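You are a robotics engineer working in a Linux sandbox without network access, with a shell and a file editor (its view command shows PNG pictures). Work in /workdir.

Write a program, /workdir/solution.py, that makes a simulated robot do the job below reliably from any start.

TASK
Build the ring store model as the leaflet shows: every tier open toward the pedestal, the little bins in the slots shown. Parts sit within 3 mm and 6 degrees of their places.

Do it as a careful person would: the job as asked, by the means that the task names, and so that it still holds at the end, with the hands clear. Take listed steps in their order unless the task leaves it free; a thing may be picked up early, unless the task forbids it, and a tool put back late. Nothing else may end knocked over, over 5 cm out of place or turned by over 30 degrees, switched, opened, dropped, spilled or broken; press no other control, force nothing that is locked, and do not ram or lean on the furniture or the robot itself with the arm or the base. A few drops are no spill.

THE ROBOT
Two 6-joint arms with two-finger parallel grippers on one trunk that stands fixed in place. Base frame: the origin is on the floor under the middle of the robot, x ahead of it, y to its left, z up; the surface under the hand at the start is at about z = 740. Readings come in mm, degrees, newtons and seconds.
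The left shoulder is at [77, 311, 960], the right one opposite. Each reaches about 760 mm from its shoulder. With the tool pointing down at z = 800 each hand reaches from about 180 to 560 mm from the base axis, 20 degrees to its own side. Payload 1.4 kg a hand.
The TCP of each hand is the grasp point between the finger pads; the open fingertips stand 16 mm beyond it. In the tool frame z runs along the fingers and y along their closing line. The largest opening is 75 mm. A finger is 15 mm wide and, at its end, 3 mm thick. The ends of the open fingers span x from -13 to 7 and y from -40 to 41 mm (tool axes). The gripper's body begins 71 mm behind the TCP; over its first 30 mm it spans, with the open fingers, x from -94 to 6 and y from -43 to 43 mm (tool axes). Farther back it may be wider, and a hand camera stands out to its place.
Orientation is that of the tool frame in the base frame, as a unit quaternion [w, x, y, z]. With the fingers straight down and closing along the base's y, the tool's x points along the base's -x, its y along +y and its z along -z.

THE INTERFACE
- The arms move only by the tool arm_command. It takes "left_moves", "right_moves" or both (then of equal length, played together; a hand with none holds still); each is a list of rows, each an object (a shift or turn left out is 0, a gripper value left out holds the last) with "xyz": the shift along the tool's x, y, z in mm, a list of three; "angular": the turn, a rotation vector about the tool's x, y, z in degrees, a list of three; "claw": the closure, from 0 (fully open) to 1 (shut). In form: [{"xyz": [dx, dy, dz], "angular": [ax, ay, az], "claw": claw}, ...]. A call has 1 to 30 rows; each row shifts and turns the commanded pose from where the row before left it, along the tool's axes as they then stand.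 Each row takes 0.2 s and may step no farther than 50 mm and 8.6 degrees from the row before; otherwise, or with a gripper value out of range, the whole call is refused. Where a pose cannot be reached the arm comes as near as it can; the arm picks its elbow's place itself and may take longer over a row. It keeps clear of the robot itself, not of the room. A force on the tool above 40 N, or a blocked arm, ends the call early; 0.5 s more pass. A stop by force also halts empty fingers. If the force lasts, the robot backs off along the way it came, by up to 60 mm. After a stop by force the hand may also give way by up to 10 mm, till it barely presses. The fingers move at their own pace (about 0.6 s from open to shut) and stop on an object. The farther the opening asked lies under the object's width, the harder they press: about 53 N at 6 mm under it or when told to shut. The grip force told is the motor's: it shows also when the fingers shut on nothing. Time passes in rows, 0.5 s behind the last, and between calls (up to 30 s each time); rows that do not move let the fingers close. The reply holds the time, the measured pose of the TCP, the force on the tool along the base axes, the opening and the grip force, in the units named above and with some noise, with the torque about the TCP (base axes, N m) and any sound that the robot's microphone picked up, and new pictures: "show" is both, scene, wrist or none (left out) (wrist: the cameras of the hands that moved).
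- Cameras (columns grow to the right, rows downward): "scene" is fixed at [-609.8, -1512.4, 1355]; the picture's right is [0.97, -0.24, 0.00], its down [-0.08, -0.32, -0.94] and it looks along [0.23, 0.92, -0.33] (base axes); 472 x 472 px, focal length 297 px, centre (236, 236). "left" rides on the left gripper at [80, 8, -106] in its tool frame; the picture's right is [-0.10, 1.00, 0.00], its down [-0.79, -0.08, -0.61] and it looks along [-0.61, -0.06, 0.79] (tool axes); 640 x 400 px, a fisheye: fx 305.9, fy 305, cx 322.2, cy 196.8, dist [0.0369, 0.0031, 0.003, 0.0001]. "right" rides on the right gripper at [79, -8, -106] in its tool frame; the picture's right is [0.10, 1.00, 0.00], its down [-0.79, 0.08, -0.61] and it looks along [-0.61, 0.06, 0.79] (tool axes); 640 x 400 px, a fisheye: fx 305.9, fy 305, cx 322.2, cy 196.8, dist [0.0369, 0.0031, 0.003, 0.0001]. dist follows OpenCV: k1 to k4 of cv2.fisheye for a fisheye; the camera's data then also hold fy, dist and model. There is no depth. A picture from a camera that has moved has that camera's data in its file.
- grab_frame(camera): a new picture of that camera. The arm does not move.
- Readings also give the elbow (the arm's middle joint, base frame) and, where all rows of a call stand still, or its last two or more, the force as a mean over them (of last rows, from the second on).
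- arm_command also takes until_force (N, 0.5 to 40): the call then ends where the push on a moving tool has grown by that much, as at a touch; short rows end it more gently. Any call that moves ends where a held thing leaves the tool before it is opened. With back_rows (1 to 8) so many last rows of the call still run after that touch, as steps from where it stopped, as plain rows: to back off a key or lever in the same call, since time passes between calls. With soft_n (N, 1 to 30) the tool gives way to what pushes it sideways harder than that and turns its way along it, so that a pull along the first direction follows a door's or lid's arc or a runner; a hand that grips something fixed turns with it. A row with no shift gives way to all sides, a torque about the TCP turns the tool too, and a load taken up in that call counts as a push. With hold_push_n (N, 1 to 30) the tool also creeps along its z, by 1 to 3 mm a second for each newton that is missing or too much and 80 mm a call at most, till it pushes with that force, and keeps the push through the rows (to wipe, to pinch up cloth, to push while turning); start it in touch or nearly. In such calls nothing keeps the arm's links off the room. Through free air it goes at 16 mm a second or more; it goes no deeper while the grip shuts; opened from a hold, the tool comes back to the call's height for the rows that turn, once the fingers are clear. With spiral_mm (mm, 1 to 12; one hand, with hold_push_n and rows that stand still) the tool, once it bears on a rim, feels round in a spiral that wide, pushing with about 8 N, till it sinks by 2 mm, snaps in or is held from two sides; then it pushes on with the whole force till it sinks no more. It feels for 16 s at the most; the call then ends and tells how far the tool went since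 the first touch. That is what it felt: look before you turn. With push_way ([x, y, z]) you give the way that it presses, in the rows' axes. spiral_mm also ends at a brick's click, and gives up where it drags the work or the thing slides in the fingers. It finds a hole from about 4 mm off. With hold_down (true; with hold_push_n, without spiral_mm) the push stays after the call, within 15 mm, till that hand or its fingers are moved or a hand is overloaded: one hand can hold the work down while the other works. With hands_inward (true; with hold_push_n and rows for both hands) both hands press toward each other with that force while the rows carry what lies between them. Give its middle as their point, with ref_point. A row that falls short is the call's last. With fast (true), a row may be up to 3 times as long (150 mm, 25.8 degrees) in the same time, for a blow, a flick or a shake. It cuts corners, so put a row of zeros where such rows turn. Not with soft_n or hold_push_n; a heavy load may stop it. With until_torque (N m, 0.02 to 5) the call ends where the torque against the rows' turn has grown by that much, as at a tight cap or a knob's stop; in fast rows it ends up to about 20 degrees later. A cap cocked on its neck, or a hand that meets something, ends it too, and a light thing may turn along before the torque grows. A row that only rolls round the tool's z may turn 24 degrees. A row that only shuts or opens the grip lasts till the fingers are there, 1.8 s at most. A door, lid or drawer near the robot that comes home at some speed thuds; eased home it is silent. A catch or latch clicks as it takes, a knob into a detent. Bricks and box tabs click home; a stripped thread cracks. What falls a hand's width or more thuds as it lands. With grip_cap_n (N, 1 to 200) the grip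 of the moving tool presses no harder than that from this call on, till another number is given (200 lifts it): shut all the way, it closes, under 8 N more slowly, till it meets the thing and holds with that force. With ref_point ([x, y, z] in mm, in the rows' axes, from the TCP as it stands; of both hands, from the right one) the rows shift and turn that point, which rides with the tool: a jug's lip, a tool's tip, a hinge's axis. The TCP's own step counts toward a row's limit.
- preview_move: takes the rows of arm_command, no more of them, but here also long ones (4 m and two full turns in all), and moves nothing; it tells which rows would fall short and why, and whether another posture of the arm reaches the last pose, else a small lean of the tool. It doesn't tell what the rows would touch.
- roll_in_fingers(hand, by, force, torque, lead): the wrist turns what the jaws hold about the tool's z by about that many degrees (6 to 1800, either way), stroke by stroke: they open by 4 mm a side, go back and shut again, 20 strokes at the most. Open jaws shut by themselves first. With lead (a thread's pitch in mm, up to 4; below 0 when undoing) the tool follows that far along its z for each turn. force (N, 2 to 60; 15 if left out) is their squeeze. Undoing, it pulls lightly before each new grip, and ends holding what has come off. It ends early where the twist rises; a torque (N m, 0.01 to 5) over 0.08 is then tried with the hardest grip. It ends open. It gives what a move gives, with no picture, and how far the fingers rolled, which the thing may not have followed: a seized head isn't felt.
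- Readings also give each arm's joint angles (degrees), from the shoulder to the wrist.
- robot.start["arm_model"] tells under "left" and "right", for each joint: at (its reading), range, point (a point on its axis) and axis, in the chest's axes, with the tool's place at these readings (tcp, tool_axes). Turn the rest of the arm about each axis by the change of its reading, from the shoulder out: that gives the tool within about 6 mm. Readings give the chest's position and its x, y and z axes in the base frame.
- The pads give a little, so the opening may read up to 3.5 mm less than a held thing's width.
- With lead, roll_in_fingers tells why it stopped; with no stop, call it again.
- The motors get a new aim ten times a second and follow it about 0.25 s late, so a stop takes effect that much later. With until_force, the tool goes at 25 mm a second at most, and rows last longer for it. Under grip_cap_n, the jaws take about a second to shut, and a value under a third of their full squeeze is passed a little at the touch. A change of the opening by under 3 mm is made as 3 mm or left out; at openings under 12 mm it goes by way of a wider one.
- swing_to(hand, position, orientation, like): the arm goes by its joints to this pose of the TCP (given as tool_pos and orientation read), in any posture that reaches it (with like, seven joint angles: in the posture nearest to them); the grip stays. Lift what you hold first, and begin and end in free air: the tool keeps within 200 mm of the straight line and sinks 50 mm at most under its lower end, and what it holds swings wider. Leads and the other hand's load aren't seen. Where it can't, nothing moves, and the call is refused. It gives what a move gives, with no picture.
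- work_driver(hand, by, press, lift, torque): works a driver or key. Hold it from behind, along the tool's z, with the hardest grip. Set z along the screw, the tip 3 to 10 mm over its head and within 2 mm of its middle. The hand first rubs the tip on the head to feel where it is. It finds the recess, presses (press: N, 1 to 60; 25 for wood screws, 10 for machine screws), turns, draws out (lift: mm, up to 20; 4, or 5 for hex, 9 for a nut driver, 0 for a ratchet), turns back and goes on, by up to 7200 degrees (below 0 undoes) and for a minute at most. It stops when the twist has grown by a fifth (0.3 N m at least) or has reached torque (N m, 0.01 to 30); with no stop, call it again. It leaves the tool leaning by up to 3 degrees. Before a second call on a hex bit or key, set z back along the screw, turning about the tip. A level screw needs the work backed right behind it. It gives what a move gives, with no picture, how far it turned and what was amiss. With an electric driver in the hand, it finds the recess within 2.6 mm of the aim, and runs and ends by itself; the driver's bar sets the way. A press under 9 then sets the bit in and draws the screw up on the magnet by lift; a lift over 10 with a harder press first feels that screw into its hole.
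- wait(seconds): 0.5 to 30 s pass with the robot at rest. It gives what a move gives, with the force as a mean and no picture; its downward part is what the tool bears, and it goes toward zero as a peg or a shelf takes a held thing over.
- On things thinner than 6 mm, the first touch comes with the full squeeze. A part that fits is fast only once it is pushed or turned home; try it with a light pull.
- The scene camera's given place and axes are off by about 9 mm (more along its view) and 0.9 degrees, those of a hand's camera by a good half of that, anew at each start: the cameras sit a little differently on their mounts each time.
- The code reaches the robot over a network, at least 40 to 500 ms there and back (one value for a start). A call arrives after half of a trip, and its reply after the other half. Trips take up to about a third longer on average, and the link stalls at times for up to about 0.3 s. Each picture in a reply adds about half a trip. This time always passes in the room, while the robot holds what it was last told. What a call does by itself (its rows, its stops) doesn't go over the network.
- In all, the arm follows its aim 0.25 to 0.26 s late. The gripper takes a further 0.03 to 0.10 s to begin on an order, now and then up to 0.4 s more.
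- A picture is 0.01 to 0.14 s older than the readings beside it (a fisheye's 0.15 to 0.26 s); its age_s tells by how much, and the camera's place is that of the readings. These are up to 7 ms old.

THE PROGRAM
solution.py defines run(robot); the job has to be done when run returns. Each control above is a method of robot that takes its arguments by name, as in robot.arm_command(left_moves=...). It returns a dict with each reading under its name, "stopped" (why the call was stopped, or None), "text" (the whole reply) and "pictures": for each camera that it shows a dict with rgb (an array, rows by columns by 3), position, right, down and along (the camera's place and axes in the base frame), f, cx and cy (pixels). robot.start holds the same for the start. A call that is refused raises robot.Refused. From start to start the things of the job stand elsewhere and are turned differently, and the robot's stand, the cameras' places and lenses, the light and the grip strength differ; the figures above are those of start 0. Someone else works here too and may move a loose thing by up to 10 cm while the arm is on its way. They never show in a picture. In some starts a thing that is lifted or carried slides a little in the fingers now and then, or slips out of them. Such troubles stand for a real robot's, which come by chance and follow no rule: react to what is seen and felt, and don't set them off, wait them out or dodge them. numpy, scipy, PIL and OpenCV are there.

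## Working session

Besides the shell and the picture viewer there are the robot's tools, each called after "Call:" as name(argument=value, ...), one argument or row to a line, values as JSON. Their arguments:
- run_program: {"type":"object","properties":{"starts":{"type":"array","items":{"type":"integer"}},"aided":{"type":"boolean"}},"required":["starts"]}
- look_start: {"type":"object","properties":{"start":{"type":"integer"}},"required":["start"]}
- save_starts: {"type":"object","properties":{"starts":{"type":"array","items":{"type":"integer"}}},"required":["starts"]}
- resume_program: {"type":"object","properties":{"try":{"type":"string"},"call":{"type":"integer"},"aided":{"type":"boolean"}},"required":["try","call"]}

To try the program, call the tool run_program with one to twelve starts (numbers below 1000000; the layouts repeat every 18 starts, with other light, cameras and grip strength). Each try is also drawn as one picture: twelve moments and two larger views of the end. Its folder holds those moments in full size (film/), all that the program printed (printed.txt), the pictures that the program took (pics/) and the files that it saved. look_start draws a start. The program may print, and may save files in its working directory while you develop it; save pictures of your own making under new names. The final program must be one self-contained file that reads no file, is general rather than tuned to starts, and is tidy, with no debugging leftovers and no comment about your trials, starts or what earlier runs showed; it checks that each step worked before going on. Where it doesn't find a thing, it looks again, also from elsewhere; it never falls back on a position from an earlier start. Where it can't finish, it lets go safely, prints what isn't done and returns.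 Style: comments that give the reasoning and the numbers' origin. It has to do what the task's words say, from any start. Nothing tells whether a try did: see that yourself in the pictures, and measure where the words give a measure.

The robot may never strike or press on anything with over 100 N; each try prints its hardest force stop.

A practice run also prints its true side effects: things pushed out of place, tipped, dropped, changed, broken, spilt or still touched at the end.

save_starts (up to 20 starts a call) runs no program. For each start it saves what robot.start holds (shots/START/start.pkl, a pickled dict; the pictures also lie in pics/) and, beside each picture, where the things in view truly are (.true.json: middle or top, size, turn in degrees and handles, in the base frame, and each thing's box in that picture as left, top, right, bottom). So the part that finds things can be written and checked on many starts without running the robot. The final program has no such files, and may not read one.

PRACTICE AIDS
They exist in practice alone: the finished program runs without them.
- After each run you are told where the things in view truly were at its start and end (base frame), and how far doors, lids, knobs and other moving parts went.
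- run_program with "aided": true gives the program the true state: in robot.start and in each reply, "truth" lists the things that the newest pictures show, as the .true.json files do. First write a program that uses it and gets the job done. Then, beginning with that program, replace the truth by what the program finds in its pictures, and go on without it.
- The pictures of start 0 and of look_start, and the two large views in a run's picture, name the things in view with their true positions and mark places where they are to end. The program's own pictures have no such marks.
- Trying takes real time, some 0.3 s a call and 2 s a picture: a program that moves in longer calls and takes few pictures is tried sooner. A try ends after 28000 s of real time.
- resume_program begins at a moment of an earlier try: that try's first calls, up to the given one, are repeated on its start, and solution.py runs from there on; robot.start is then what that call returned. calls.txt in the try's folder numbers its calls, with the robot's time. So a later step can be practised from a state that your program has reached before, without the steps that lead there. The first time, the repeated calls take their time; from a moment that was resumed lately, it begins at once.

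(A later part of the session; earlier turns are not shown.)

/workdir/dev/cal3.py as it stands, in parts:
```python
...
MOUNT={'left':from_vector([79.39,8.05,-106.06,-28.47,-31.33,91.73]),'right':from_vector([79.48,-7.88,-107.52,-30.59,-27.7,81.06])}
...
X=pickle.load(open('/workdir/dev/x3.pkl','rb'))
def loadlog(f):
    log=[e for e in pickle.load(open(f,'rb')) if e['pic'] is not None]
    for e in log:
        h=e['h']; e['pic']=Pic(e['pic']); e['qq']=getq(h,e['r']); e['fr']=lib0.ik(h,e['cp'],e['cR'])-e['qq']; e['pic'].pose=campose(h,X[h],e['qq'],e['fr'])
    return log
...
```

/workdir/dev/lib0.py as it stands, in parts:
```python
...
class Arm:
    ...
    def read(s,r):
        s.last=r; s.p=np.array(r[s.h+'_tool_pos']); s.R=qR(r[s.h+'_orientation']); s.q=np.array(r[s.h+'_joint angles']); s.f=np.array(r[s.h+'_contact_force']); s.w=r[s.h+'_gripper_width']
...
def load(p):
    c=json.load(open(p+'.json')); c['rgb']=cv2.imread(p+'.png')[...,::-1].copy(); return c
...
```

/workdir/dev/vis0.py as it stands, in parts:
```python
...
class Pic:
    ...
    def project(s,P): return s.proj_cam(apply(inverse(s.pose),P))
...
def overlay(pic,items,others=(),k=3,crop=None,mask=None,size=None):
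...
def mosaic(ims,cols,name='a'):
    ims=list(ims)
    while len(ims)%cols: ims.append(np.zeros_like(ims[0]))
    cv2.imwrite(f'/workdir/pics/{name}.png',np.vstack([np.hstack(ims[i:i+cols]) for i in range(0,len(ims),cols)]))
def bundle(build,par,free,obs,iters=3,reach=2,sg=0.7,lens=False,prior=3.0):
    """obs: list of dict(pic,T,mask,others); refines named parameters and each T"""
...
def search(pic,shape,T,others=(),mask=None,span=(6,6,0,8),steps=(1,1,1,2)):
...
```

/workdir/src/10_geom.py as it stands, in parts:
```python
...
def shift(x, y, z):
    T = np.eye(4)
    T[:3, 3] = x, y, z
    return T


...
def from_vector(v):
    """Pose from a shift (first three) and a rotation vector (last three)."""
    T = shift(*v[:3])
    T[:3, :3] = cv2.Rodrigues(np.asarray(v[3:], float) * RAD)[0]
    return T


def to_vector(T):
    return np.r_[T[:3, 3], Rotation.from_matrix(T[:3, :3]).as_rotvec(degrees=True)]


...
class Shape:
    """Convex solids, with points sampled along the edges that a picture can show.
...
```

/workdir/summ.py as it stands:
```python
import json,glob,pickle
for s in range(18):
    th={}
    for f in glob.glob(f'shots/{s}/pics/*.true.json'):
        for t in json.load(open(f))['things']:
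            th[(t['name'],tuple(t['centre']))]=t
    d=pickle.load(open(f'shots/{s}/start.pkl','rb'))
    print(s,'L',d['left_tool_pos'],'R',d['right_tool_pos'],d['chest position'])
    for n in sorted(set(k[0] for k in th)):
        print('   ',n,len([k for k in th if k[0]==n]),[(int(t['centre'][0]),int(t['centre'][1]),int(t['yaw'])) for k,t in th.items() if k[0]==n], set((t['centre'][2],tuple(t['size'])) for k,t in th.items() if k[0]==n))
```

```bash
cd /workdir; cat dev/cal3.py dev/fitbase.py dev/fittier.py dev/fitparts2.py dev/kinfit.py; python summ.py | head -60; tail -40 solution.py
```

```text
exec(open('/workdir/dev/vis0.py').read())
sys.path.insert(0,'/workdir/dev')
import lib0,os
from scipy.optimize import least_squares
def FK(h,q):
    p,R=lib0.fk(h,q); T=np.eye(4); T[:3,:3]=R; T[:3,3]=p; return T
MOUNT={'left':from_vector([79.39,8.05,-106.06,-28.47,-31.33,91.73]),'right':from_vector([79.48,-7.88,-107.52,-30.59,-27.7,81.06])}
def getq(h,r):
    T=np.eye(4); T[:3,:3]=lib0.qR(r[h+'_orientation']); T[:3,3]=r[h+'_tool_pos']; q=np.delete(r[h+'_joint angles'],2)
    return least_squares(lambda x:np.r_[(x-q)/0.04,to_vector(inverse(T)@FK(h,x))/0.1],q).x
def toolpose(h,x,q,fr): 
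    s=lib0.SIDE[h]; return shift(60,300*s,920)@from_vector(x[18:24])@shift(-60,-300*s,-920)@FK(h,q+x[:6]+x[6:12]*fr)
def campose(h,x,q,fr): return toolpose(h,x,q,fr)@MOUNT[h]@from_vector(x[12:18])
if not os.path.exists('/workdir/dev/x3.pkl'):
    X={}
    for h in ('left','right'):
        E=[e for e in pickle.load(open('/workdir/dev/pnp6.pkl','rb')) if e['h']==h]
        for e in E: e['qq']=getq(h,e['r']); e['fr']=lib0.ik(h,e['cp'],e['cR'])-e['qq']
        B=upright(445,-10,752,-90)
        X[h]=least_squares(lambda x:np.r_[np.ravel([to_vector(inverse(campose(h,x,e['qq'],e['fr']))@B@inverse(e['CB']))*[1,1,1,4,4,4] for e in E]),x*np.r_[[.2]*6,[2]*6,[.1]*3,[.6]*3,[.1]*3,[1]*3]],np.zeros(24)).x
    pickle.dump(X,open('/workdir/dev/x3.pkl','wb'))
X=pickle.load(open('/workdir/dev/x3.pkl','rb'))
def loadlog(f):
    log=[e for e in pickle.load(open(f,'rb')) if e['pic'] is not None]
    for e in log:
        h=e['h']; e['pic']=Pic(e['pic']); e['qq']=getq(h,e['r']); e['fr']=lib0.ik(h,e['cp'],e['cR'])-e['qq']; e['pic'].pose=campose(h,X[h],e['qq'],e['fr'])
    return log
def upview(pic,P,half,size=400,bright=True):
    """pinhole view of point P with the vertical upright; returns image and pixel->ray"""
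    e=pic.pose[:3,3]; d=np.linalg.norm(P-e); z=(P-e)/d; x=unit(np.cross(z,[0,0,1])); y=np.cross(z,x)
    a=(np.arange(size)-size/2)*2*half/size; u,v=np.meshgrid(a,a); uv=pic.project(P+u[...,None]*x+v[...,None]*y).astype(np.float32)
    im=cv2.remap(pic.rgb[...,::-1],uv[...,0],uv[...,1],cv2.INTER_CUBIC)
    im=np.clip(im*(245/np.percentile(im,99.7)),0,255).astype(np.uint8)
    def to(Q): r=Q-e; return np.stack([r@x,r@y],-1)/(r@z)[...,None]*d*size/(2*half)+size/2
    def ray(u,v): return e,unit(P+((u-size/2)*x+(v-size/2)*y)*2*half/size-e)
    return im,to,ray
def upover(pic,sh,T,half,size=400,mask=None,others=()):
    im,to,_=upview(pic,apply(T,sh.centre),half,size)
    for p in to(apply(T,sh.points[visible(pic,sh,T,others,mask)])): cv2.circle(im,(int(p[0]*16),int(p[1]*16)),12,(0,0,255) if im[...,2].mean()<1.15*im[...,0].mean() else (0,255,0),-1,cv2.LINE_AA,4)
    return im
def trian(rs):
    A=sum(np.eye(3)-np.outer(d,d) for e,d in rs); return np.linalg.solve(A,sum((np.eye(3)-np.outer(d,d))@e for e,d in rs))
exec(open('/workdir/dev/vis0.py').read())
UP=np.array([0,0,1.])
def build(p):
    pr=[]; sol=[box(-140,140,-110,110,-p['th'],0),cylinder(p['pr'],0,p['ph'],0,p['y0'],12)]
    for a in (-1,0,1):
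        T=upright(0,p['y0'],0,a*p['ang']); c=apply(T,[[-p['hw'],p['r0'],0],[p['hw'],p['r0'],0],[p['hw'],p['r1'],0],[-p['hw'],p['r1'],0]])
        for i in range(4):
            u,v=c[i],c[(i+1)%4]; pr.append((YELLOW,u+(v-u)*.05,v+(u-v)*.05,UP))
        for x in (-1,1):
            for r in (p['s0'],p['s1']): q=apply(T,[x*p['sx'],r,0]); sol.append(cylinder(p['sr'],0,p['sh'],q[0],q[1],12))
    for x in (p['gx0'],p['gx1']): sol.append(cylinder(p['sr'],0,p['sh'],x,p['gy'],12))
    c=ring(p['cr'],0,0,p['y0'],48); pr+=[(YELLOW,c[i-1],c[i],UP) for i in range(48)]
    c=[[p['kx0'],p['ky0'],p['kz']],[p['kx1'],p['ky0'],p['kz']],[p['kx1'],p['ky1'],p['kz']],[p['kx0'],p['ky1'],p['kz']]]
    pr+=[(STEP,c[i-1],c[i],UP) for i in range(4)]
    return Shape(sol,pr,3.0)
par=dict(th=14,pr=3.5,ph=8,y0=-71,ang=35,hw=33.5,r0=106,r1=172,s0=129,s1=165,sx=24.5,sr=2,sh=4,gx0=73,gx1=114,gy=-73,cr=25.5,kx0=-128,kx1=-62,ky0=-101,ky1=-35,kz=0.01)
if __name__=='__main__':
    log=[e for e in pickle.load(open('dev/log6.pkl','rb')) if e['pic'] is not None]
    for e in log: e['pic']=Pic(e['pic'])
    masks={h:dark_mask([e['pic'] for e in log if e['h']==h]) for h in ('left','right')}
    sh=build(par); T0=upright(445,-10,754,-90)
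    for e in log:
        e['mask']=masks[e['h']]
        T,q,r=track(e['pic'],sh,T0,reaches=(24,16,8),mask=e['mask'],sel=sh.kinds==YELLOW)
        e['T'],e['q'],r=track(e['pic'],sh,T,reaches=(6,3),mask=e['mask'])
    print(np.array([e['q'] for e in log]))
    obs=[e for e in log if e['tag']=='pose' and e['q']>0.35]
    free=[k for k in par]
    bundle(build,par,free,obs,4,5,2.0); bundle(build,par,free,obs,5,2,0.7)
    for h in ('left','right'): bundle(build,dict(par),['kz'],[o for o in obs if o['h']==h],4,2,0.7,lens=True)
    sh=build(par)
    mosaic([overlay(e['pic'],[(sh,e['T'])],k=2,crop=(100,0,540,250),mask=e['mask']) for e in (obs[1],obs[5],obs[25],obs[36])],2)
    for e in log: e['T'],e['q'],r=track(e['pic'],sh,e['T'],reaches=(4,2,2),mask=e['mask'])
    pickle.dump([dict(h=e['h'],tag=e['tag'],r=e['r'],cp=e['cp'],cR=e['cR'],q=e['q'],read=e['pic'].read,CB=inverse(e['pic'].pose)@e['T']) for e in log],open('dev/pnp6.pkl','wb'))
exec(open('/workdir/dev/cal3.py').read())
def build(p):
    S=[]
    for s in (-1,1):
        m=np.array([s,1,1.]); x=p['sx']
        for y in (-p['sy'],p['sy']):
            S.append(box(x-p['pw'],x+p['pw'],y-p['pd'],y+p['pd'],0,p['h'])*m)
            S.append(np.vstack([cylinder(p['sr'],p['h'],p['h']+p['s1'],x,y,10),ring(p['sr']*.55,p['h']+p['s2'],x,y,10)])*m)
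        a=p['sy']-p['pd']
        S.append(box(x-p['rw'],x+p['rw'],-a,a,p['h']-p['rh'],p['h'])*m)
        S.append(box(x-p['bw'],x+p['bw'],-a,a,0,p['bh'])*m)
        S.append(np.array([[x+i*p['dw'],y,z+k*p['dh']] for i in (-1,1) for y,z in ((-a,p['d0']),(a,p['d1'])) for k in (-1,1)])*m)
        S.append(box(p['u0'],p['u1'],p['uf'],p['fy0'],0,p['uh'])*m)
    w=p['sx']-p['pw']
    S.append(box(-w,w,p['ky0'],p['ky1'],p['kz0'],p['kz1']))
    S.append(box(-w,w,p['fy0'],p['fy1'],0,p['fh']))
    return Shape(S,(),1.5)
par=dict(sx=24.5,sy=18,pw=4.5,pd=4.5,h=39,sr=1.9,s1=3.2,s2=5,rw=4,rh=6,bw=4,bh=3,dw=1.5,dh=2,d0=5,d1=31,u0=7,u1=19,uf=-33.5,uh=2,ky0=18,ky1=21,kz0=18,kz1=26,fy0=16,fy1=22,fh=2.01)
if __name__=='__main__':
    log=loadlog('dev/log8.pkl'); mask=dark_mask([e['pic'] for e in log if e['h']=='left'])
    obs=[e for e in log if e['tag']=='tier']; sh=build(par)
    for e in obs:
        e['mask']=mask; e['T'],e['q'],r=track(e['pic'],sh,upright(372,407,740,-5)@shift(0,5.5,0),reaches=(8,4),prior=(3,3,2,.5,.5,1),mask=mask)
    free=[k for k in par if k not in('sx',)]
    bundle(build,par,free,obs,3,4,1.5,prior=1); bundle(build,par,free,obs,5,2,0.7,prior=1)
    for e in obs: print(to_vector(e['T']),round(e['q'],2))
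    sh=build(par); mosaic([upover(e['pic'],sh,e['T'],46,440,mask) for e in (obs[0],obs[2],obs[3],obs[4],obs[5],obs[6],obs[8],obs[9])],4)
    mosaic([upview(e['pic'],np.array({'bin':[295,-347,755.],'ped':[382,-500,770.],'sign':[475,-296,765.],'arm':[268,-206,780.]}[e['tag']]),52,290)[0] for e in log if e['tag'] in('bin','ped','sign','arm')][:24],6,'b')
src=open('/workdir/dev/fitparts.py').read(); exec(src[:src.index("if __name__")])
src=open('/workdir/dev/fittier.py').read(); exec(src[src.index('def build'):src.index("if __name__")])
def bbeam(p):
    S=[]; ends=[]
    for a in (35,0,-35):
        T=shift(0,-165,0)@rot(2,a); S.append(apply(T,box(-p['l'],p['l'],p['r0'],p['r1'],0,p['h'])))
    for s in (1,-1):
        S.append(np.vstack([apply(shift(0,-165,0)@rot(2,a),[[x,r,z] for r in(p['r0'],p['r1']) for z in(0,p['h'])]) for a,x in((35*s,s*p['l']),(0,-s*p['l']))]))
    return Shape(S,(),2.5)
log=loadlog('dev/log8.pkl')+loadlog('dev/log7.pkl'); masks={h:dark_mask([e['pic'] for e in log if e['h']==h and e['tag'] not in('grip','claw')]) for h in('left','right')}
par.update(h=39,uh=2.5,fh=2.51,sy=17.7,pw=4.55,pd=4.55,rw=4.25,rh=5,bw=4.25,bh=4,u0=7.2,u1=19.94,uf=-34,kz0=16.5,kz1=24.5,ky0=17.8,ky1=21,fy0=16.5,fy1=22.2,dw=1.2,dh=1.8,d0=7,d1=32,sr=2,s1=3.5)
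P['tier']=(build,par,(373.5,417,-5.7),('sx','fh','uh','u1','bw','dw','s1','fy1'))
P['arm'][1].update(wy=25,wz=73,ez=67,gy0=21,gy1=29,gz=58); P['arm']=P['arm'][:2]+((269,-184,160),())
P['sign']=P['sign'][:2]+((500,-296,17),()); P['ped']=P['ped'][:2]+((391.5,-513,0),('r0',)); P['bin']=P['bin'][:2]+((295,-347,83),('b2','a1','b1','fl'))
P['beam']=(bbeam,dict(l=29,r0=160.5,r1=169.5,h=18),(582,262,-90),('r1',)); ims=[]
for k,(b,p,(x,y,yaw),fix) in P.items():
    obs=[e for e in log if e['tag']==k]; sh=b(p); T0=upright(x,y,740,yaw)
    if k=='beam':
        e=obs[2]; a=e['pic'].onz([639-201/1.3,399-120-(584-364)/1.3],758); c=e['pic'].onz([639-652/1.3,399-120-(548-364)/1.3],758); yaw=np.degrees(np.arctan2(*(c-a)[1::-1])); T0=upright(*((a+c)/2)[:2],740,yaw)@shift(0,46,0)
    for e in obs:
        e['mask']=m=masks[e['h']]; T=search(e['pic'],sh,T0,mask=m,span=(8,8,4,6),steps=(1,1,2,2))[0]
        e['T'],e['q'],r=track(e['pic'],sh,T,reaches=(4,3),prior=(3,3,2,.5,.5,1),mask=m)
    free=[j for j in p if j not in fix]
    # poses are held near the calibrated ones, which gives the scale
    from scipy.spatial import cKDTree
    for it,(reach,sg) in enumerate([(5,2)]*3+[(3,1.2)]*3+[(2,.7)]*3):
        sh=b(p); D=[]
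        for j in free:
            s2=b({**p,j:p[j]+.02}); _,n=cKDTree(np.hstack([s2.points,s2.normals1+s2.normals2])).query(np.hstack([sh.points,sh.normals1+sh.normals2]))
            d=s2.points[n]-sh.points; d-=sh.tangents*np.sum(d*sh.tangents,1,keepdims=True); d/=.02; d[np.linalg.norm(d,axis=1)>8]=0; D.append(d)
        D=np.array(D); H=np.eye(len(free))*2; g=np.zeros(len(free))
        for o in obs:
            pic=o['pic']; T=o['T']; T=upright(T[0,3],T[1,3],740,yaw_of(T)); T,o['q'],o['rms']=track(pic,sh,T,(),(reach,2),prior=(5,5,.7,.3,.3,5),mask=o['mask']); o['T']=T
            i=visible(pic,sh,T,(),o['mask']); Q=apply(T,sh.points[i]); uv,n,off,st=peaks(pic,Q,sh.tangents[i]@T[:3,:3].T,sh.kinds[i],reach); r,w=em(off,st,sg)
            J=jac(pic,Q,n,apply(T,sh.centre)); K=np.einsum('knj,nj->nk',D[:,i]@T[:3,:3].T,J[:,:3])
            Hp=(J.T*w)@J+np.diag([.01,.01,.5,8,8,.01]); C=(J.T*w)@K; H+=(K.T*w)@K-C.T@np.linalg.solve(Hp,C); g+=(K.T*w)@r-C.T@np.linalg.solve(Hp,(J.T*w)@r-np.r_[0,0,.5*(T[2,3]-740),0,0,0])
        for j,v in zip(free,np.linalg.solve(H,g)): p[j]+=v
    print(k,{j:round(float(v),1) for j,v in p.items()}); print(' q',np.array([o['q'] for o in obs]),'z',np.array([o['T'][2,3]-740 for o in obs]))
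    sh=b(p); ims+=[upover(e['pic'],sh,e['T'],sh.radius*1.05,290,e['mask']) for e in obs[:4]]
mosaic(ims,6)
exec(open('/workdir/dev/vis0.py').read())
sys.path.insert(0,'dev')
import lib0
from scipy.optimize import least_squares
L=pickle.load(open('dev/pnp6.pkl','rb'))
def FK(h,q):
    p,R=lib0.fk(h,q); T=np.eye(4); T[:3,:3]=R; T[:3,3]=p; return T
def grav(h,q):
    # torque by potential: masses at elbow, wrist, gripper
    def U(q):
        s=lib0.SIDE[h]; A=lib0.Ry(q[1]); e=A@[0,0,264]; w=e+A@lib0.Ry(q[2]-90)@[245,0,60]; T=FK(h,q)
        return 9.81e-3*(1.0*e[2]+1.0*w[2]+0.9*apply(T,[-44,0,-120])[2])
    return np.array([(U(q+0.01*e)-U(q))/(0.01*RAD) for e in np.eye(6)])
for h in ('left','right'):
    E=[e for e in L if e['h']==h]
    for e in E:
        r=e['r']; T=np.eye(4); T[:3,:3]=lib0.qR(r[h+'_orientation']); T[:3,3]=r[h+'_tool_pos']
        q=np.delete(r[h+'_joint angles'],2)
        q=least_squares(lambda x:np.r_[(x-q)/0.04,to_vector(inverse(T)@FK(h,x))/[.1,.1,.1,.1,.1,.1]],q).x
        e['qq']=q; e['g']=grav(h,q); e['fr']=lib0.ik(h,e['cp'],e['cR'])-q
    M=from_vector(np.mean([to_vector(inverse(FK(h,e['qq']))@e['read']) for e in E],0)); print('mount',to_vector(M))
    def res(x,use):
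        out=[]
        for e in E:
            q=e['qq']+x[:6]+use[0]*x[6:12]*e['g']+use[1]*x[12:18]*e['fr']+use[3]*x[30:36]*np.tanh(e['g']/0.1)
            B=upright(445,-10,752,-90)
            C=shift(60,300*lib0.SIDE[h],920)@from_vector(x[24:30]*use[2])@shift(-60,-300*lib0.SIDE[h],-920)@FK(h,q)@M@from_vector(x[18:24])
            out.append(to_vector(inverse(C)@B@inverse(e['CB'])))
        return np.array(out)
    print(h,'raw',res(np.zeros(36),[0,0,0,0]).mean(0),res(np.zeros(36),[0,0,0,0]).std(0))
    for use in ([0,0,0,0],[1,0,0,0],[1,1,0,0],[1,1,1,0],[1,1,1,1]):
        s=least_squares(lambda x:np.r_[(res(x,use)*[1,1,1,4,4,4]).ravel(),x*np.r_[[.2]*18,[.1]*3,[.6]*3,[.3]*3,[1]*3,[.3]*6]],np.zeros(36))
        print(use,res(s.x,use).std(0)); print(s.x.reshape(6,6)[[0,3]+[k for k,u in zip((1,2,4,5),use) if u]])
    if h=='left': print(res(s.x,use)[[e['tag']=='step1' for e in E]][::2])
0 L [333.3, 511.6, 957.9] R [314.9, -534.1, 957.4] [-0.1, 0.0, 960.0]
    model base 1 [(478, 46, -88)] {(751.0, (280.0, 220.0, 22.0))}
    model bin 6 [(372, -393, 97), (334, -502, 62), (296, -402, 144), (420, -152, -94), (310, -110, 70), (513, -181, -66)] {(755.0, (35.0, 54.0, 30.0))}
    rack tier 9 [(290, 257, -37), (384, 250, 79), (295, 474, 49), (294, 128, -18), (465, 392, -52), (331, 359, 65), (482, 266, 157), (683, 404, 115), (414, 516, 163)] {(762.0, (58.0, 56.0, 44.0))}
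1 L [259.6, 470.9, 1017.0] R [300.4, -141.1, 956.5] [0.2, 0.2, 959.9]
    model base 1 [(495, -10, -90)] {(751.0, (280.0, 220.0, 22.0))}
    model bin 6 [(342, -428, -167), (677, -359, 154), (395, -265, 47), (378, -361, -99), (463, -343, -20), (322, 47, 160)] {(755.0, (35.0, 54.0, 30.0))}
    rack tier 9 [(337, 191, 126), (328, 293, -73), (381, 390, 175), (430, 229, -109), (711, 269, 176), (469, 470, -178), (526, 237, 23), (648, 455, -17), (485, 350, -82)] {(762.0, (58.0, 56.0, 44.0))}
2 L [313.1, 356.2, 955.2] R [283.1, -316.8, 998.4] [-0.1, -0.1, 959.9]
    model base 1 [(417, -162, -179)] {(751.0, (280.0, 220.0, 22.0))}
    model bin 6 [(233, -382, 29), (510, -329, -143), (380, -632, -157), (275, -628, -80), (511, -512, -73), (465, -604, -128)] {(755.0, (35.0, 54.0, 30.0))}
    rack tier 9 [(228, -253, 0), (293, 33, -84), (280, 345, -128), (500, 43, -151), (315, 151, -102), (304, 240, 8), (385, 19, 15), (434, 143, -96), (449, 255, 68)] {(762.0, (58.0, 56.0, 44.0))}
3 L [310.6, 128.7, 994.8] R [353.0, -171.8, 956.2] [-0.0, 0.0, 960.1]
    model base 1 [(445, -10, -90)] {(751.0, (280.0, 220.0, 22.0))}
    model bin 6 [(275, -49, 60), (598, -246, -18), (295, -347, 83), (441, -361, 70), (365, -230, 61), (595, -163, -166)] {(755.0, (35.0, 54.0, 30.0))}
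    rack tier 9 [(274, 192, -3), (277, 62, -81), (289, 434, 105), (305, 305, 178), (365, 198, 144), (372, 407, -5), (685, 313, 143), (467, 280, 65), (471, 431, 53)] {(762.0, (58.0, 56.0, 44.0))}
4 L [315.0, 348.6, 959.2] R [259.8, -297.4, 1004.6] [0.1, -0.0, 960.1]
    model base 1 [(441, -156, -94)] {(751.0, (280.0, 220.0, 22.0))}
    model bin 6 [(190, -680, 5), (285, -472, 140), (253, -565, 130), (371, -539, -22), (386, -368, -46), (463, -397, 93)] {(755.0, (35.0, 54.0, 30.0))}
    rack tier 9 [(231, -78, 35), (242, 159, -133), (228, 55, 129), (362, 54, -80), (247, 267, 53), (344, 264, 103), (348, 170, -146), (429, 137, -87), (656, 127, -47)] {(762.0, (58.0, 56.0, 44.0))}
5 L [272.7, 6.6, 958.2] R [325.2, -426.9, 955.9] [-0.1, 0.0, 959.9]
    model base 1 [(404, -174, -89)] {(751.0, (280.0, 220.0, 22.0))}
    model bin 6 [(234, -166, -79), (267, -397, -17), (277, -514, -102), (565, -553, -134), (393, -463, 32), (439, -357, -75)] {(755.0, (35.0, 54.0, 30.0))}
    rack tier 9 [(226, -79, -83), (237, 39, 128), (230, 217, -102), (417, 42, 84), (329, 70, -84), (342, 175, 115), (351, 276, -128), (433, 169, -75), (578, 296, 21)] {(762.0, (58.0, 56.0, 44.0))}
6 L [280.4, 437.6, 1006.9] R [360.4, -227.5, 977.8] [-0.0, -0.0, 960.1]
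    model base 1 [(473, -31, -77)] {(751.0, (280.0, 220.0, 22.0))}
    model bin 6 [(278, -175, -120), (382, -253, -1), (302, -375, -77), (508, -410, 118), (370, -447, 81), (631, -329, 160)] {(755.0, (35.0, 54.0, 30.0))}
    rack tier 9 [(288, -72, 90), (277, 126, -136), (290, 251, -140), (382, 191, -95), (487, 208, -57), (366, 380, -176), (423, 513, -107), (700, 281, -114), (489, 359, 145)] {(762.0, (58.0, 56.0, 44.0))}
7 L [303.5, 141.9, 957.1] R [344.5, -190.0, 956.2] [-0.0, -0.1, 960.0]
    model base 1 [(395, -10, -90)] {(751.0, (280.0, 220.0, 22.0))}
    model bin 6 [(572, -305, 162), (294, -347, 143), (231, -49, -64), (377, -531, -140), (298, -425, 88), (221, -218, -77)] {(755.0, (35.0, 54.0, 30.0))}
    rack tier 9 [(224, 210, -11), (326, 386, -170), (225, 357, -85), (324, 205, -18), (229, 52, -12), (314, 531, -139), (438, 278, 0), (511, 469, -70), (419, 407, 142)] {(762.0, (58.0, 56.0, 44.0))}
8 L [318.1, 101.5, 957.0] R [309.3, -120.6, 956.6] [0.0, -0.0, 960.0]
    model base 1 [(433, 30, -89)] {(751.0, (280.0, 220.0, 22.0))}
    model bin 6 [(444, -166, -2), (253, -192, 1), (289, -392, 45), (363, -236, 107), (232, -40, -107), (279, -483, -166)] {(755.0, (35.0, 54.0, 30.0))}
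    rack tier 9 [(247, 243, -87), (238, 57, -95), (252, 473, 95), (349, 226, -161), (376, 337, 36), (335, 435, -105), (263, 347, 83), (674, 263, 71), (432, 480, -38)] {(762.0, (58.0, 56.0, 44.0))}
9 L [354.5, 174.5, 957.9] R [314.4, -107.5, 957.5] [-0.2, 0.1, 960.0]
    model base 1 [(512, -7, 92)] {(751.0, (280.0, 220.0, 22.0))}
    model bin 6 [(555, -212, -44), (384, -199, 152), (468, -502, 78), (336, -367, -165), (343, -90, 26), (661, -448, 17)] {(755.0, (35.0, 54.0, 30.0))}
    rack tier 9 [(275, 193, 10), (285, 289, -96), (384, 431, -86), (317, 71, 30), (387, 340, 128), (276, 375, -170), (448, 201, -76), (482, 321, -90), (475, 434, 101)] {(762.0, (58.0, 56.0, 44.0))}
10 L [321.1, 526.7, 959.5] R [306.5, -126.0, 1006.1] [-0.1, 0.1, 959.9]
    model base 1 [(495, 10, 175)] {(751.0, (280.0, 220.0, 22.0))}
    model bin 6 [(398, -280, 57), (401, -476, -78), (322, -155, 85), (399, -383, -133), (607, -373, -170), (432, -179, 57)] {(755.0, (35.0, 54.0, 30.0))}
    rack tier 9 [(532, 324, -15), (329, 381, -157), (449, 425, 12), (631, 220, 144), (322, 531, -79), (432, 535, 179), (489, 206, 160), (394, 272, 158), (536, 409, -91)] {(762.0, (58.0, 56.0, 44.0))}
11 L [290.3, 413.0, 955.3] R [269.8, -581.1, 958.9] [0.1, 0.2, 959.9]
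    model base 1 [(485, -112, 80)] {(751.0, (280.0, 220.0, 22.0))}
    model bin 6 [(411, -318, -88), (474, -588, 23), (693, -270, -37), (493, -442, 12), (665, -118, 150), (691, -402, 108)] {(755.0, (35.0, 54.0, 30.0))}
    rack tier 9 [(406, 95, -96), (374, 177, -103), (398, 262, -102), (487, 117, -89), (549, 261, 97), (610, 362, 76), (648, 98, -78), (565, 183, 3), (450, 383, 141)] {(762.0, (58.0, 56.0, 44.0))}
12 L [284.1, 434.7, 1013.8] R [323.1, -224.8, 956.2] [-0.0, -0.1, 960.0]
    model base 1 [(471, -53, -89)] {(751.0, (280.0, 220.0, 22.0))}
    model bin 6 [(318, -350, -1), (531, -517, 39), (277, -255, 74), (421, -251, 50), (281, -15, -93), (446, -447, -115)] {(755.0, (35.0, 54.0, 30.0))}
    rack tier 9 [(277, 136, -35), (280, 261, -128), (277, 382, -26), (392, 142, -100), (392, 244, -132), (427, 334, -81), (479, 165, -95), (370, 457, 12), (735, 240, -105)] {(762.0, (58.0, 56.0, 44.0))}
13 L [266.0, 49.5, 958.0] R [359.6, -249.9, 956.9] [0.0, 0.1, 960.0]
    model base 1 [(395, -60, -90)] {(751.0, (280.0, 220.0, 22.0))}
    model bin 6 [(219, -121, 104), (327, -398, -100), (358, -253, -24), (268, -582, 100), (249, -376, -4), (456, -436, 75)] {(755.0, (35.0, 54.0, 30.0))}
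    rack tier 9 [(222, -53, 2), (365, 288, 173), (362, 379, 26), (319, 140, -72), (216, 149, -173), (250, 360, -135), (224, 43, -63), (428, 172, -15), (606, 210, -172)] {(762.0, (58.0, 56.0, 44.0))}
14 L [261.4, 71.9, 1012.2] R [354.8, -169.5, 956.6] [-0.0, 0.1, 960.2]
    model base 1 [(423, 3, -97)] {(751.0, (280.0, 220.0, 22.0))}
    model bin 6 [(415, -216, -77), (233, -213, -87), (422, -330, -67), (340, -336, 169), (551, -217, -98), (339, -234, 141)] {(755.0, (35.0, 54.0, 30.0))}
    rack tier 9 [(230, 236, -10), (241, 322, -76), (415, 515, -87), (225, 451, -1), (355, 232, -92), (309, 479, -9), (235, 50, -126), (450, 227, -110), (462, 339, -70)] {(762.0, (58.0, 56.0, 44.0))}
def ok(h,p,R,m=4):
    q=ik(h,np.array(p,float),R)
    return q is not None and (q>QLO+m).all() and (q<QHI-m).all() and q[2]>FA+20
def run(robot):
    rng=np.random.default_rng(1); log=[]
    A={h:Arm(robot,h) for h in SIDE}
    import builtins
    def rec(a,r,tag,h=None):
        h=h or a.h
        log.append(dict(h=h,tag=tag,cp=A[h].cp.copy(),cR=A[h].cR.copy(),r={k:v for k,v in r.items() if k!='pictures'},pic=r['pictures'].get(h)))
    def path_ok(a,p,R):
        rv=Rot.from_matrix(a.cR.T@R).as_rotvec()
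        return all(ok(a.h,a.cp+(p-a.cp)*t,a.cR@Rot.from_rotvec(rv*t).as_matrix(),3) for t in np.linspace(0.1,1,10))
    for h,s in SIDE.items(): A[h].go([280,380*s,980],tool(0,10))
    def tour(h,tag,P,n,dist,zmin,pmax=40):
        a=A[h]; k=0; yaws=np.linspace(-110,110,n)
        tries=0
        while k<n:
            tries+=1
            if tries>3000: k+=1; tries=0; continue
            rad=np.degrees(np.arctan2(P[1]-300*SIDE[h],P[0]-60))
            R=tool(rad+yaws[k]*max(0,1-tries/600)+rng.uniform(-15,15),rng.uniform(-25,5) if (k%3==1 and tries%50) else rng.uniform(15,pmax),rng.uniform(-15,15)); an=rng.uniform(0.22,0.4)
            d=R@np.array([-np.sin(an),0,np.cos(an)]); p=P-d*rng.uniform(*dist)-R@CAM[h]
            while p[2]<zmin: p=p-d*3
            if p[2]<zmin or (p+R@CAM[h])[2]<zmin+40 or p[0]>590 or not path_ok(a,p,R): continue
            r=a.go(p,R,still=3,show='wrist'); rec(a,r,tag); k+=1; tries=0
    tour('left','tier',np.array([372,407,762]),10,(120,150),808)
    A['left'].go([280,380,980],tool(0,10))
    tour('right','bin',np.array([295,-347,755]),6,(120,150),815)
    tour('right','ped',np.array([382,-500,770]),5,(120,160),820)
    tour('right','sign',np.array([475,-296,765]),6,(120,160),820)
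    A['right'].go([350,-300,950],tool(0,10))
    tour('right','arm',np.array([268,-206,780]),9,(140,180),845,50)
    a=A['right']; a.go([300,-300,980],tool(0,20))
    # the right camera looks at the left gripper
    a.go([330,-130,1000],tool(90,50)); a.go([340,-20,990],tool(90,60))
    l=A['left']; l.go([340,200,950],tool(0,10))
    for yaw,pitch,y,z,c in [(0,10,120,910,0),(90,10,140,910,0),(-85,10,90,910,0),(-85,10,90,910,1)]:
        l.go([340,y,z],tool(yaw,pitch),still=4,claw=c); r2=a.go(a.cp,still=1,show='wrist'); rec(a,r2,'grip')
    pickle.dump(log,open('log.pkl','wb'))Exception ignored on flushing sys.stdout:
BrokenPipeError: [Errno 32] Broken pipe
```

View /workdir/start0/pics/000_left.png

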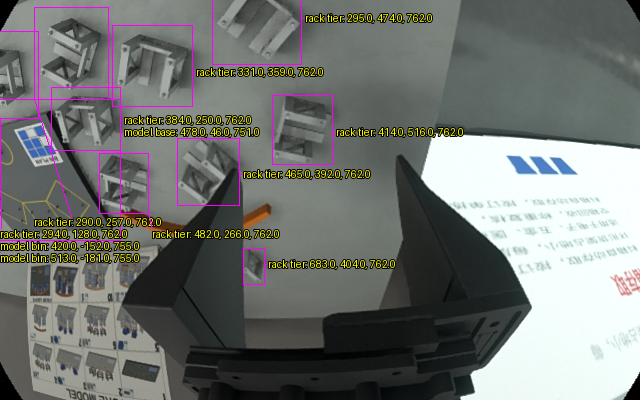

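View /workdir/pics/a.png

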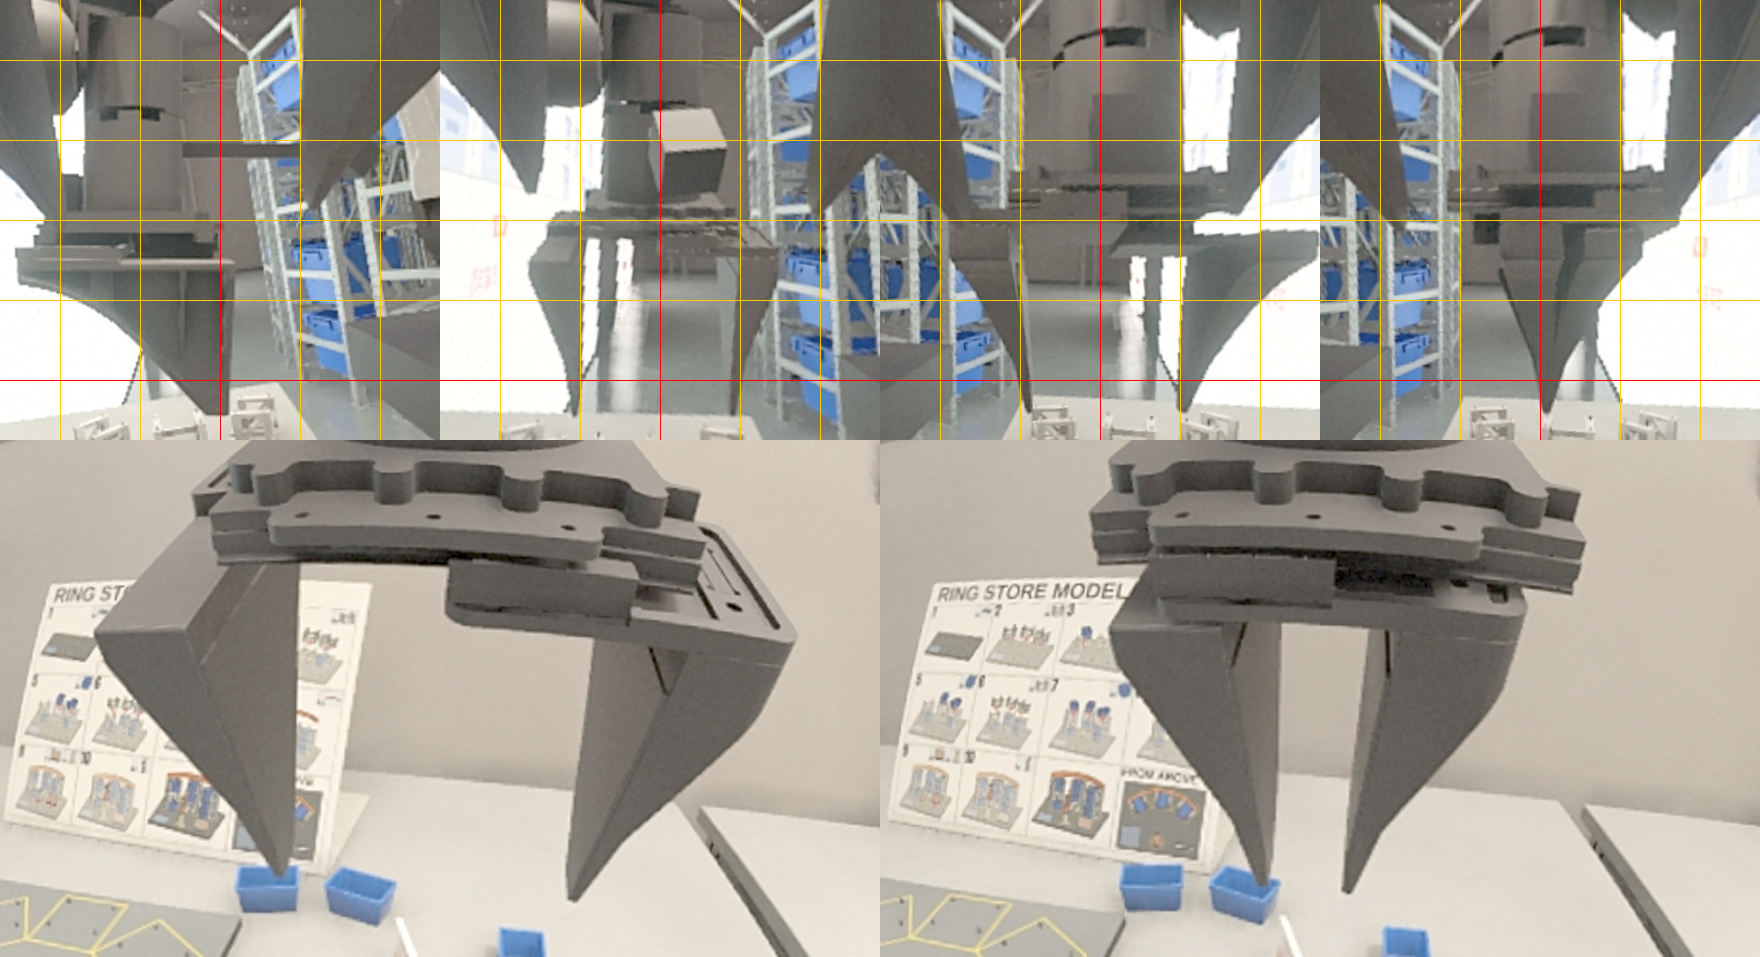

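```bash
cd /workdir; cat > dev/fing0.py <<'E'
exec(open('/workdir/dev/cal3.py').read())
log=loadlog('dev/log7.pkl'); L=[e for e in log if e['tag']=='claw']
print([(e['h'],e['r'][e['h']+'_gripper_width']) for e in L]); print({h:X[h][12:18] for h in X})
# project finger onto its inner plane
ims=[]
for e in L:
    h=e['h']; w=e['r'][h+'_gripper_width']
    if w<70: continue
    p=e['pic']; p.pose=MOUNT[h]@from_vector(X[h][12:18])
    for s in (-1,1):
        x,z=np.meshgrid(np.arange(-110,30,.2),np.arange(-80,30,.2)); uv=p.project(np.stack([x,np.full_like(x,s*w/2),z],-1)).astype(np.float32)
        im=cv2.remap(p.rgb[...,::-1],uv[...,0],uv[...,1],cv2.INTER_CUBIC); im=(255*(im/255.)**.6).astype(np.uint8)
        for a in range(-100,30,10): cv2.line(im,(int((a+110)*5),0),(int((a+110)*5),550),(0,0,255) if a==0 else (0,200,255),1)
        for a in range(-80,30,10): cv2.line(im,(0,int((a+80)*5)),(700,int((a+80)*5)),(0,0,255) if a==0 else (0,200,255),1)
        ims.append(im)
mosaic(ims[:4],2)
E
python dev/fing0.py
```

```text
[('right', 75.1), ('right', 56.0), ('right', 38.0), ('right', 19.1), ('right', 0.0)]
{'left': array([-2.61,  1.13,  5.37, -0.5 , -0.79, -0.33]), 'right': array([  1.38,  -1.8 , -10.36,  -0.18,  -0.24,  -0.23])}
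```

View /workdir/pics/a.png

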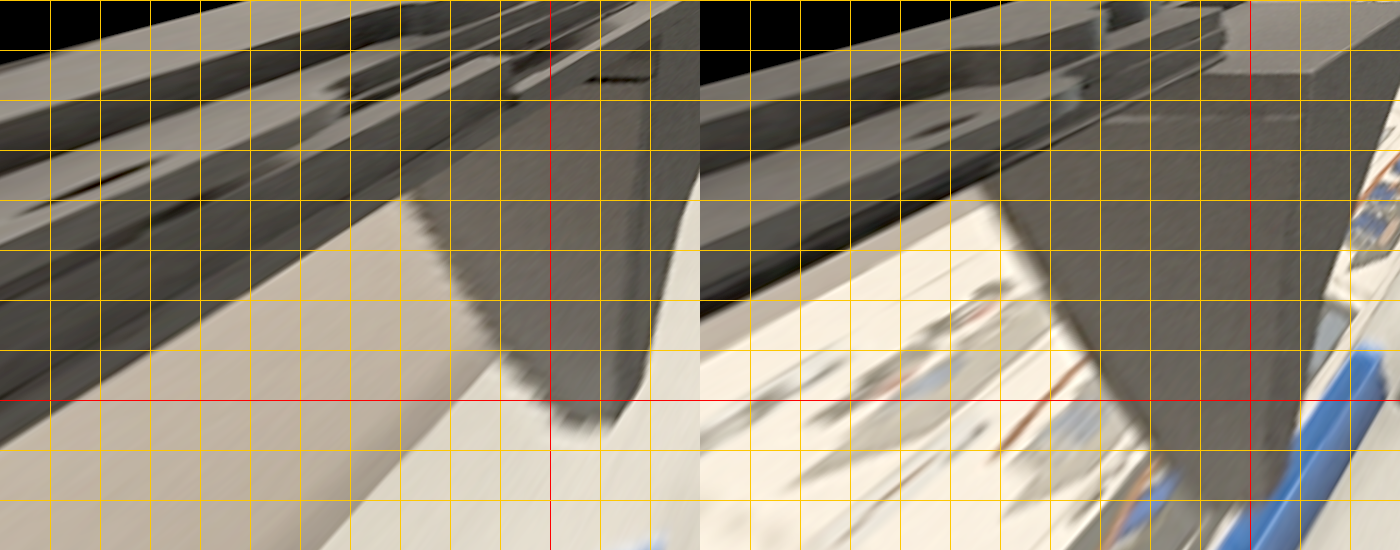

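```bash
cd /workdir; cat > dev/fitfing.py <<'E'
exec(open('/workdir/dev/cal3.py').read())
def build(p,w=75):
    S=[]
    for s in (-1,1):
        def sec(z,xn,xo,t,xf): return [[xn,0,z],[xo,t,z],[xf,0,z],[xf,t*.5,z]]
        a=sec(p['zt'],p['xn0'],p['xn0']-.5,p['t0'],p['xf0']); b=sec(-5,p['xn1'],p['xn1']-1,p['t1'],p['xf1']); c=sec(-30,p['xn2'],p['xn2']-1.5,p['t2'],p['xf2']); d=sec(p['zr'],p['xn3'],p['xn3']-2,p['t3'],p['xf3'])
        for u,v in ((a,b),(b,c),(c,d)): S.append((np.array(u+v)+[0,w/2,0])*[1,s,1])
    return Shape(S,(),1.5)
par=dict(zt=16,xn0=5,t0=2.5,xf0=-6,xn1=6,t1=7,xf1=-22,xn2=7,t2=15,xf2=-42,zr=-58,xn3=8,t3=24,xf3=-70)
if __name__=='__main__':
    obs=[]; sh=build(par); mask=np.zeros((400,640),bool); mask[300:]=1
    for n in range(18):
        st=pickle.load(open(f'shots/{n}/start.pkl','rb'))
        for h in ('left','right'):
            pic=Pic(st['pictures'][h]); pic.pose=MOUNT[h].copy()
            T=search(pic,sh,np.eye(4),mask=mask,span=(12,8,12,0),steps=(1.5,1,1.5,1))[0]
            T,q,r=track(pic,sh,T,reaches=(8,4),prior=(3,3,3,.3,.3,.3),mask=mask)
            obs.append(dict(pic=pic,T=T,mask=mask,h=h,q=q))
    import __main__
    tr=track
    def track(pic,sh,T,others,reaches,mask=None):
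        c=T[:3,3]; T=shift(*c); return tr(pic,sh,T,others,reaches,prior=(5,5,5,.4,.4,.4),mask=mask)
    free=[k for k in par if k not in ('zt','zr','xn0','xf3')]
    bundle(build,par,free,obs,4,6,2.5,prior=1); bundle(build,par,free,obs,4,3,1,prior=1)
    V=np.array([to_vector(o['T']) for o in obs]); print(np.array([o['q'] for o in obs]))
    for k in (0,1): print(V[k::2].mean(0),V[k::2].std(0))
    print(V[6:8]); sh=build(par)
    mosaic([overlay(o['pic'],[(sh,o['T'])],k=1.4,crop=(100,130,560,340),mask=mask) for o in obs[:12]],3)
E
python dev/fitfing.py
```

```text
t0=3.41(0.05,+0.00) xf0=-8.02(0.14,+0.02) xn1=6.10(0.08,-0.04) t1=6.23(0.04,-0.01) xf1=-23.96(0.15,-0.01) xn2=9.82(0.14,-0.04) t2=12.27(0.04,-0.13) xf2=-39.30(0.24,-0.08) xn3=11.40(0.22,+0.22) t3=22.83(0.03,-0.31) q 0.64 rms 0.44 
t0=3.36(0.05,+0.01) xf0=-7.23(0.15,+0.05) xn1=5.68(0.09,-0.05) t1=6.27(0.04,-0.02) xf1=-23.70(0.16,-0.10) xn2=8.64(0.15,-0.24) t2=12.91(0.04,+0.06) xf2=-38.93(0.26,-0.22) xn3=11.07(0.24,-0.23) t3=22.58(0.03,-0.09) q 0.68 rms 0.38 
[0.69 0.64 0.71 0.61 0.7  0.74 0.67 0.66 0.7  0.62 0.66 0.73 0.72 0.69 0.66 0.56 0.72 0.67 0.67 0.65 0.72 0.71 0.72 0.7  0.71 0.63 0.67 0.61 0.69 0.63 0.62 0.68 0.75
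 0.67 0.72 0.69]
[ 0.19 -0.31  0.3   0.4   0.22  0.31] [4.03 2.84 4.38 0.37 0.31 0.37]
[ 0.16 -1.73 -1.58 -0.07  0.18 -0.22] [3.76 3.75 5.41 0.44 0.32 0.3 ]
[[ 6.52  4.09 -4.47 -0.27  0.87  0.08]
 [-5.23 -2.63  5.14 -0.18  0.37 -0.16]]
```

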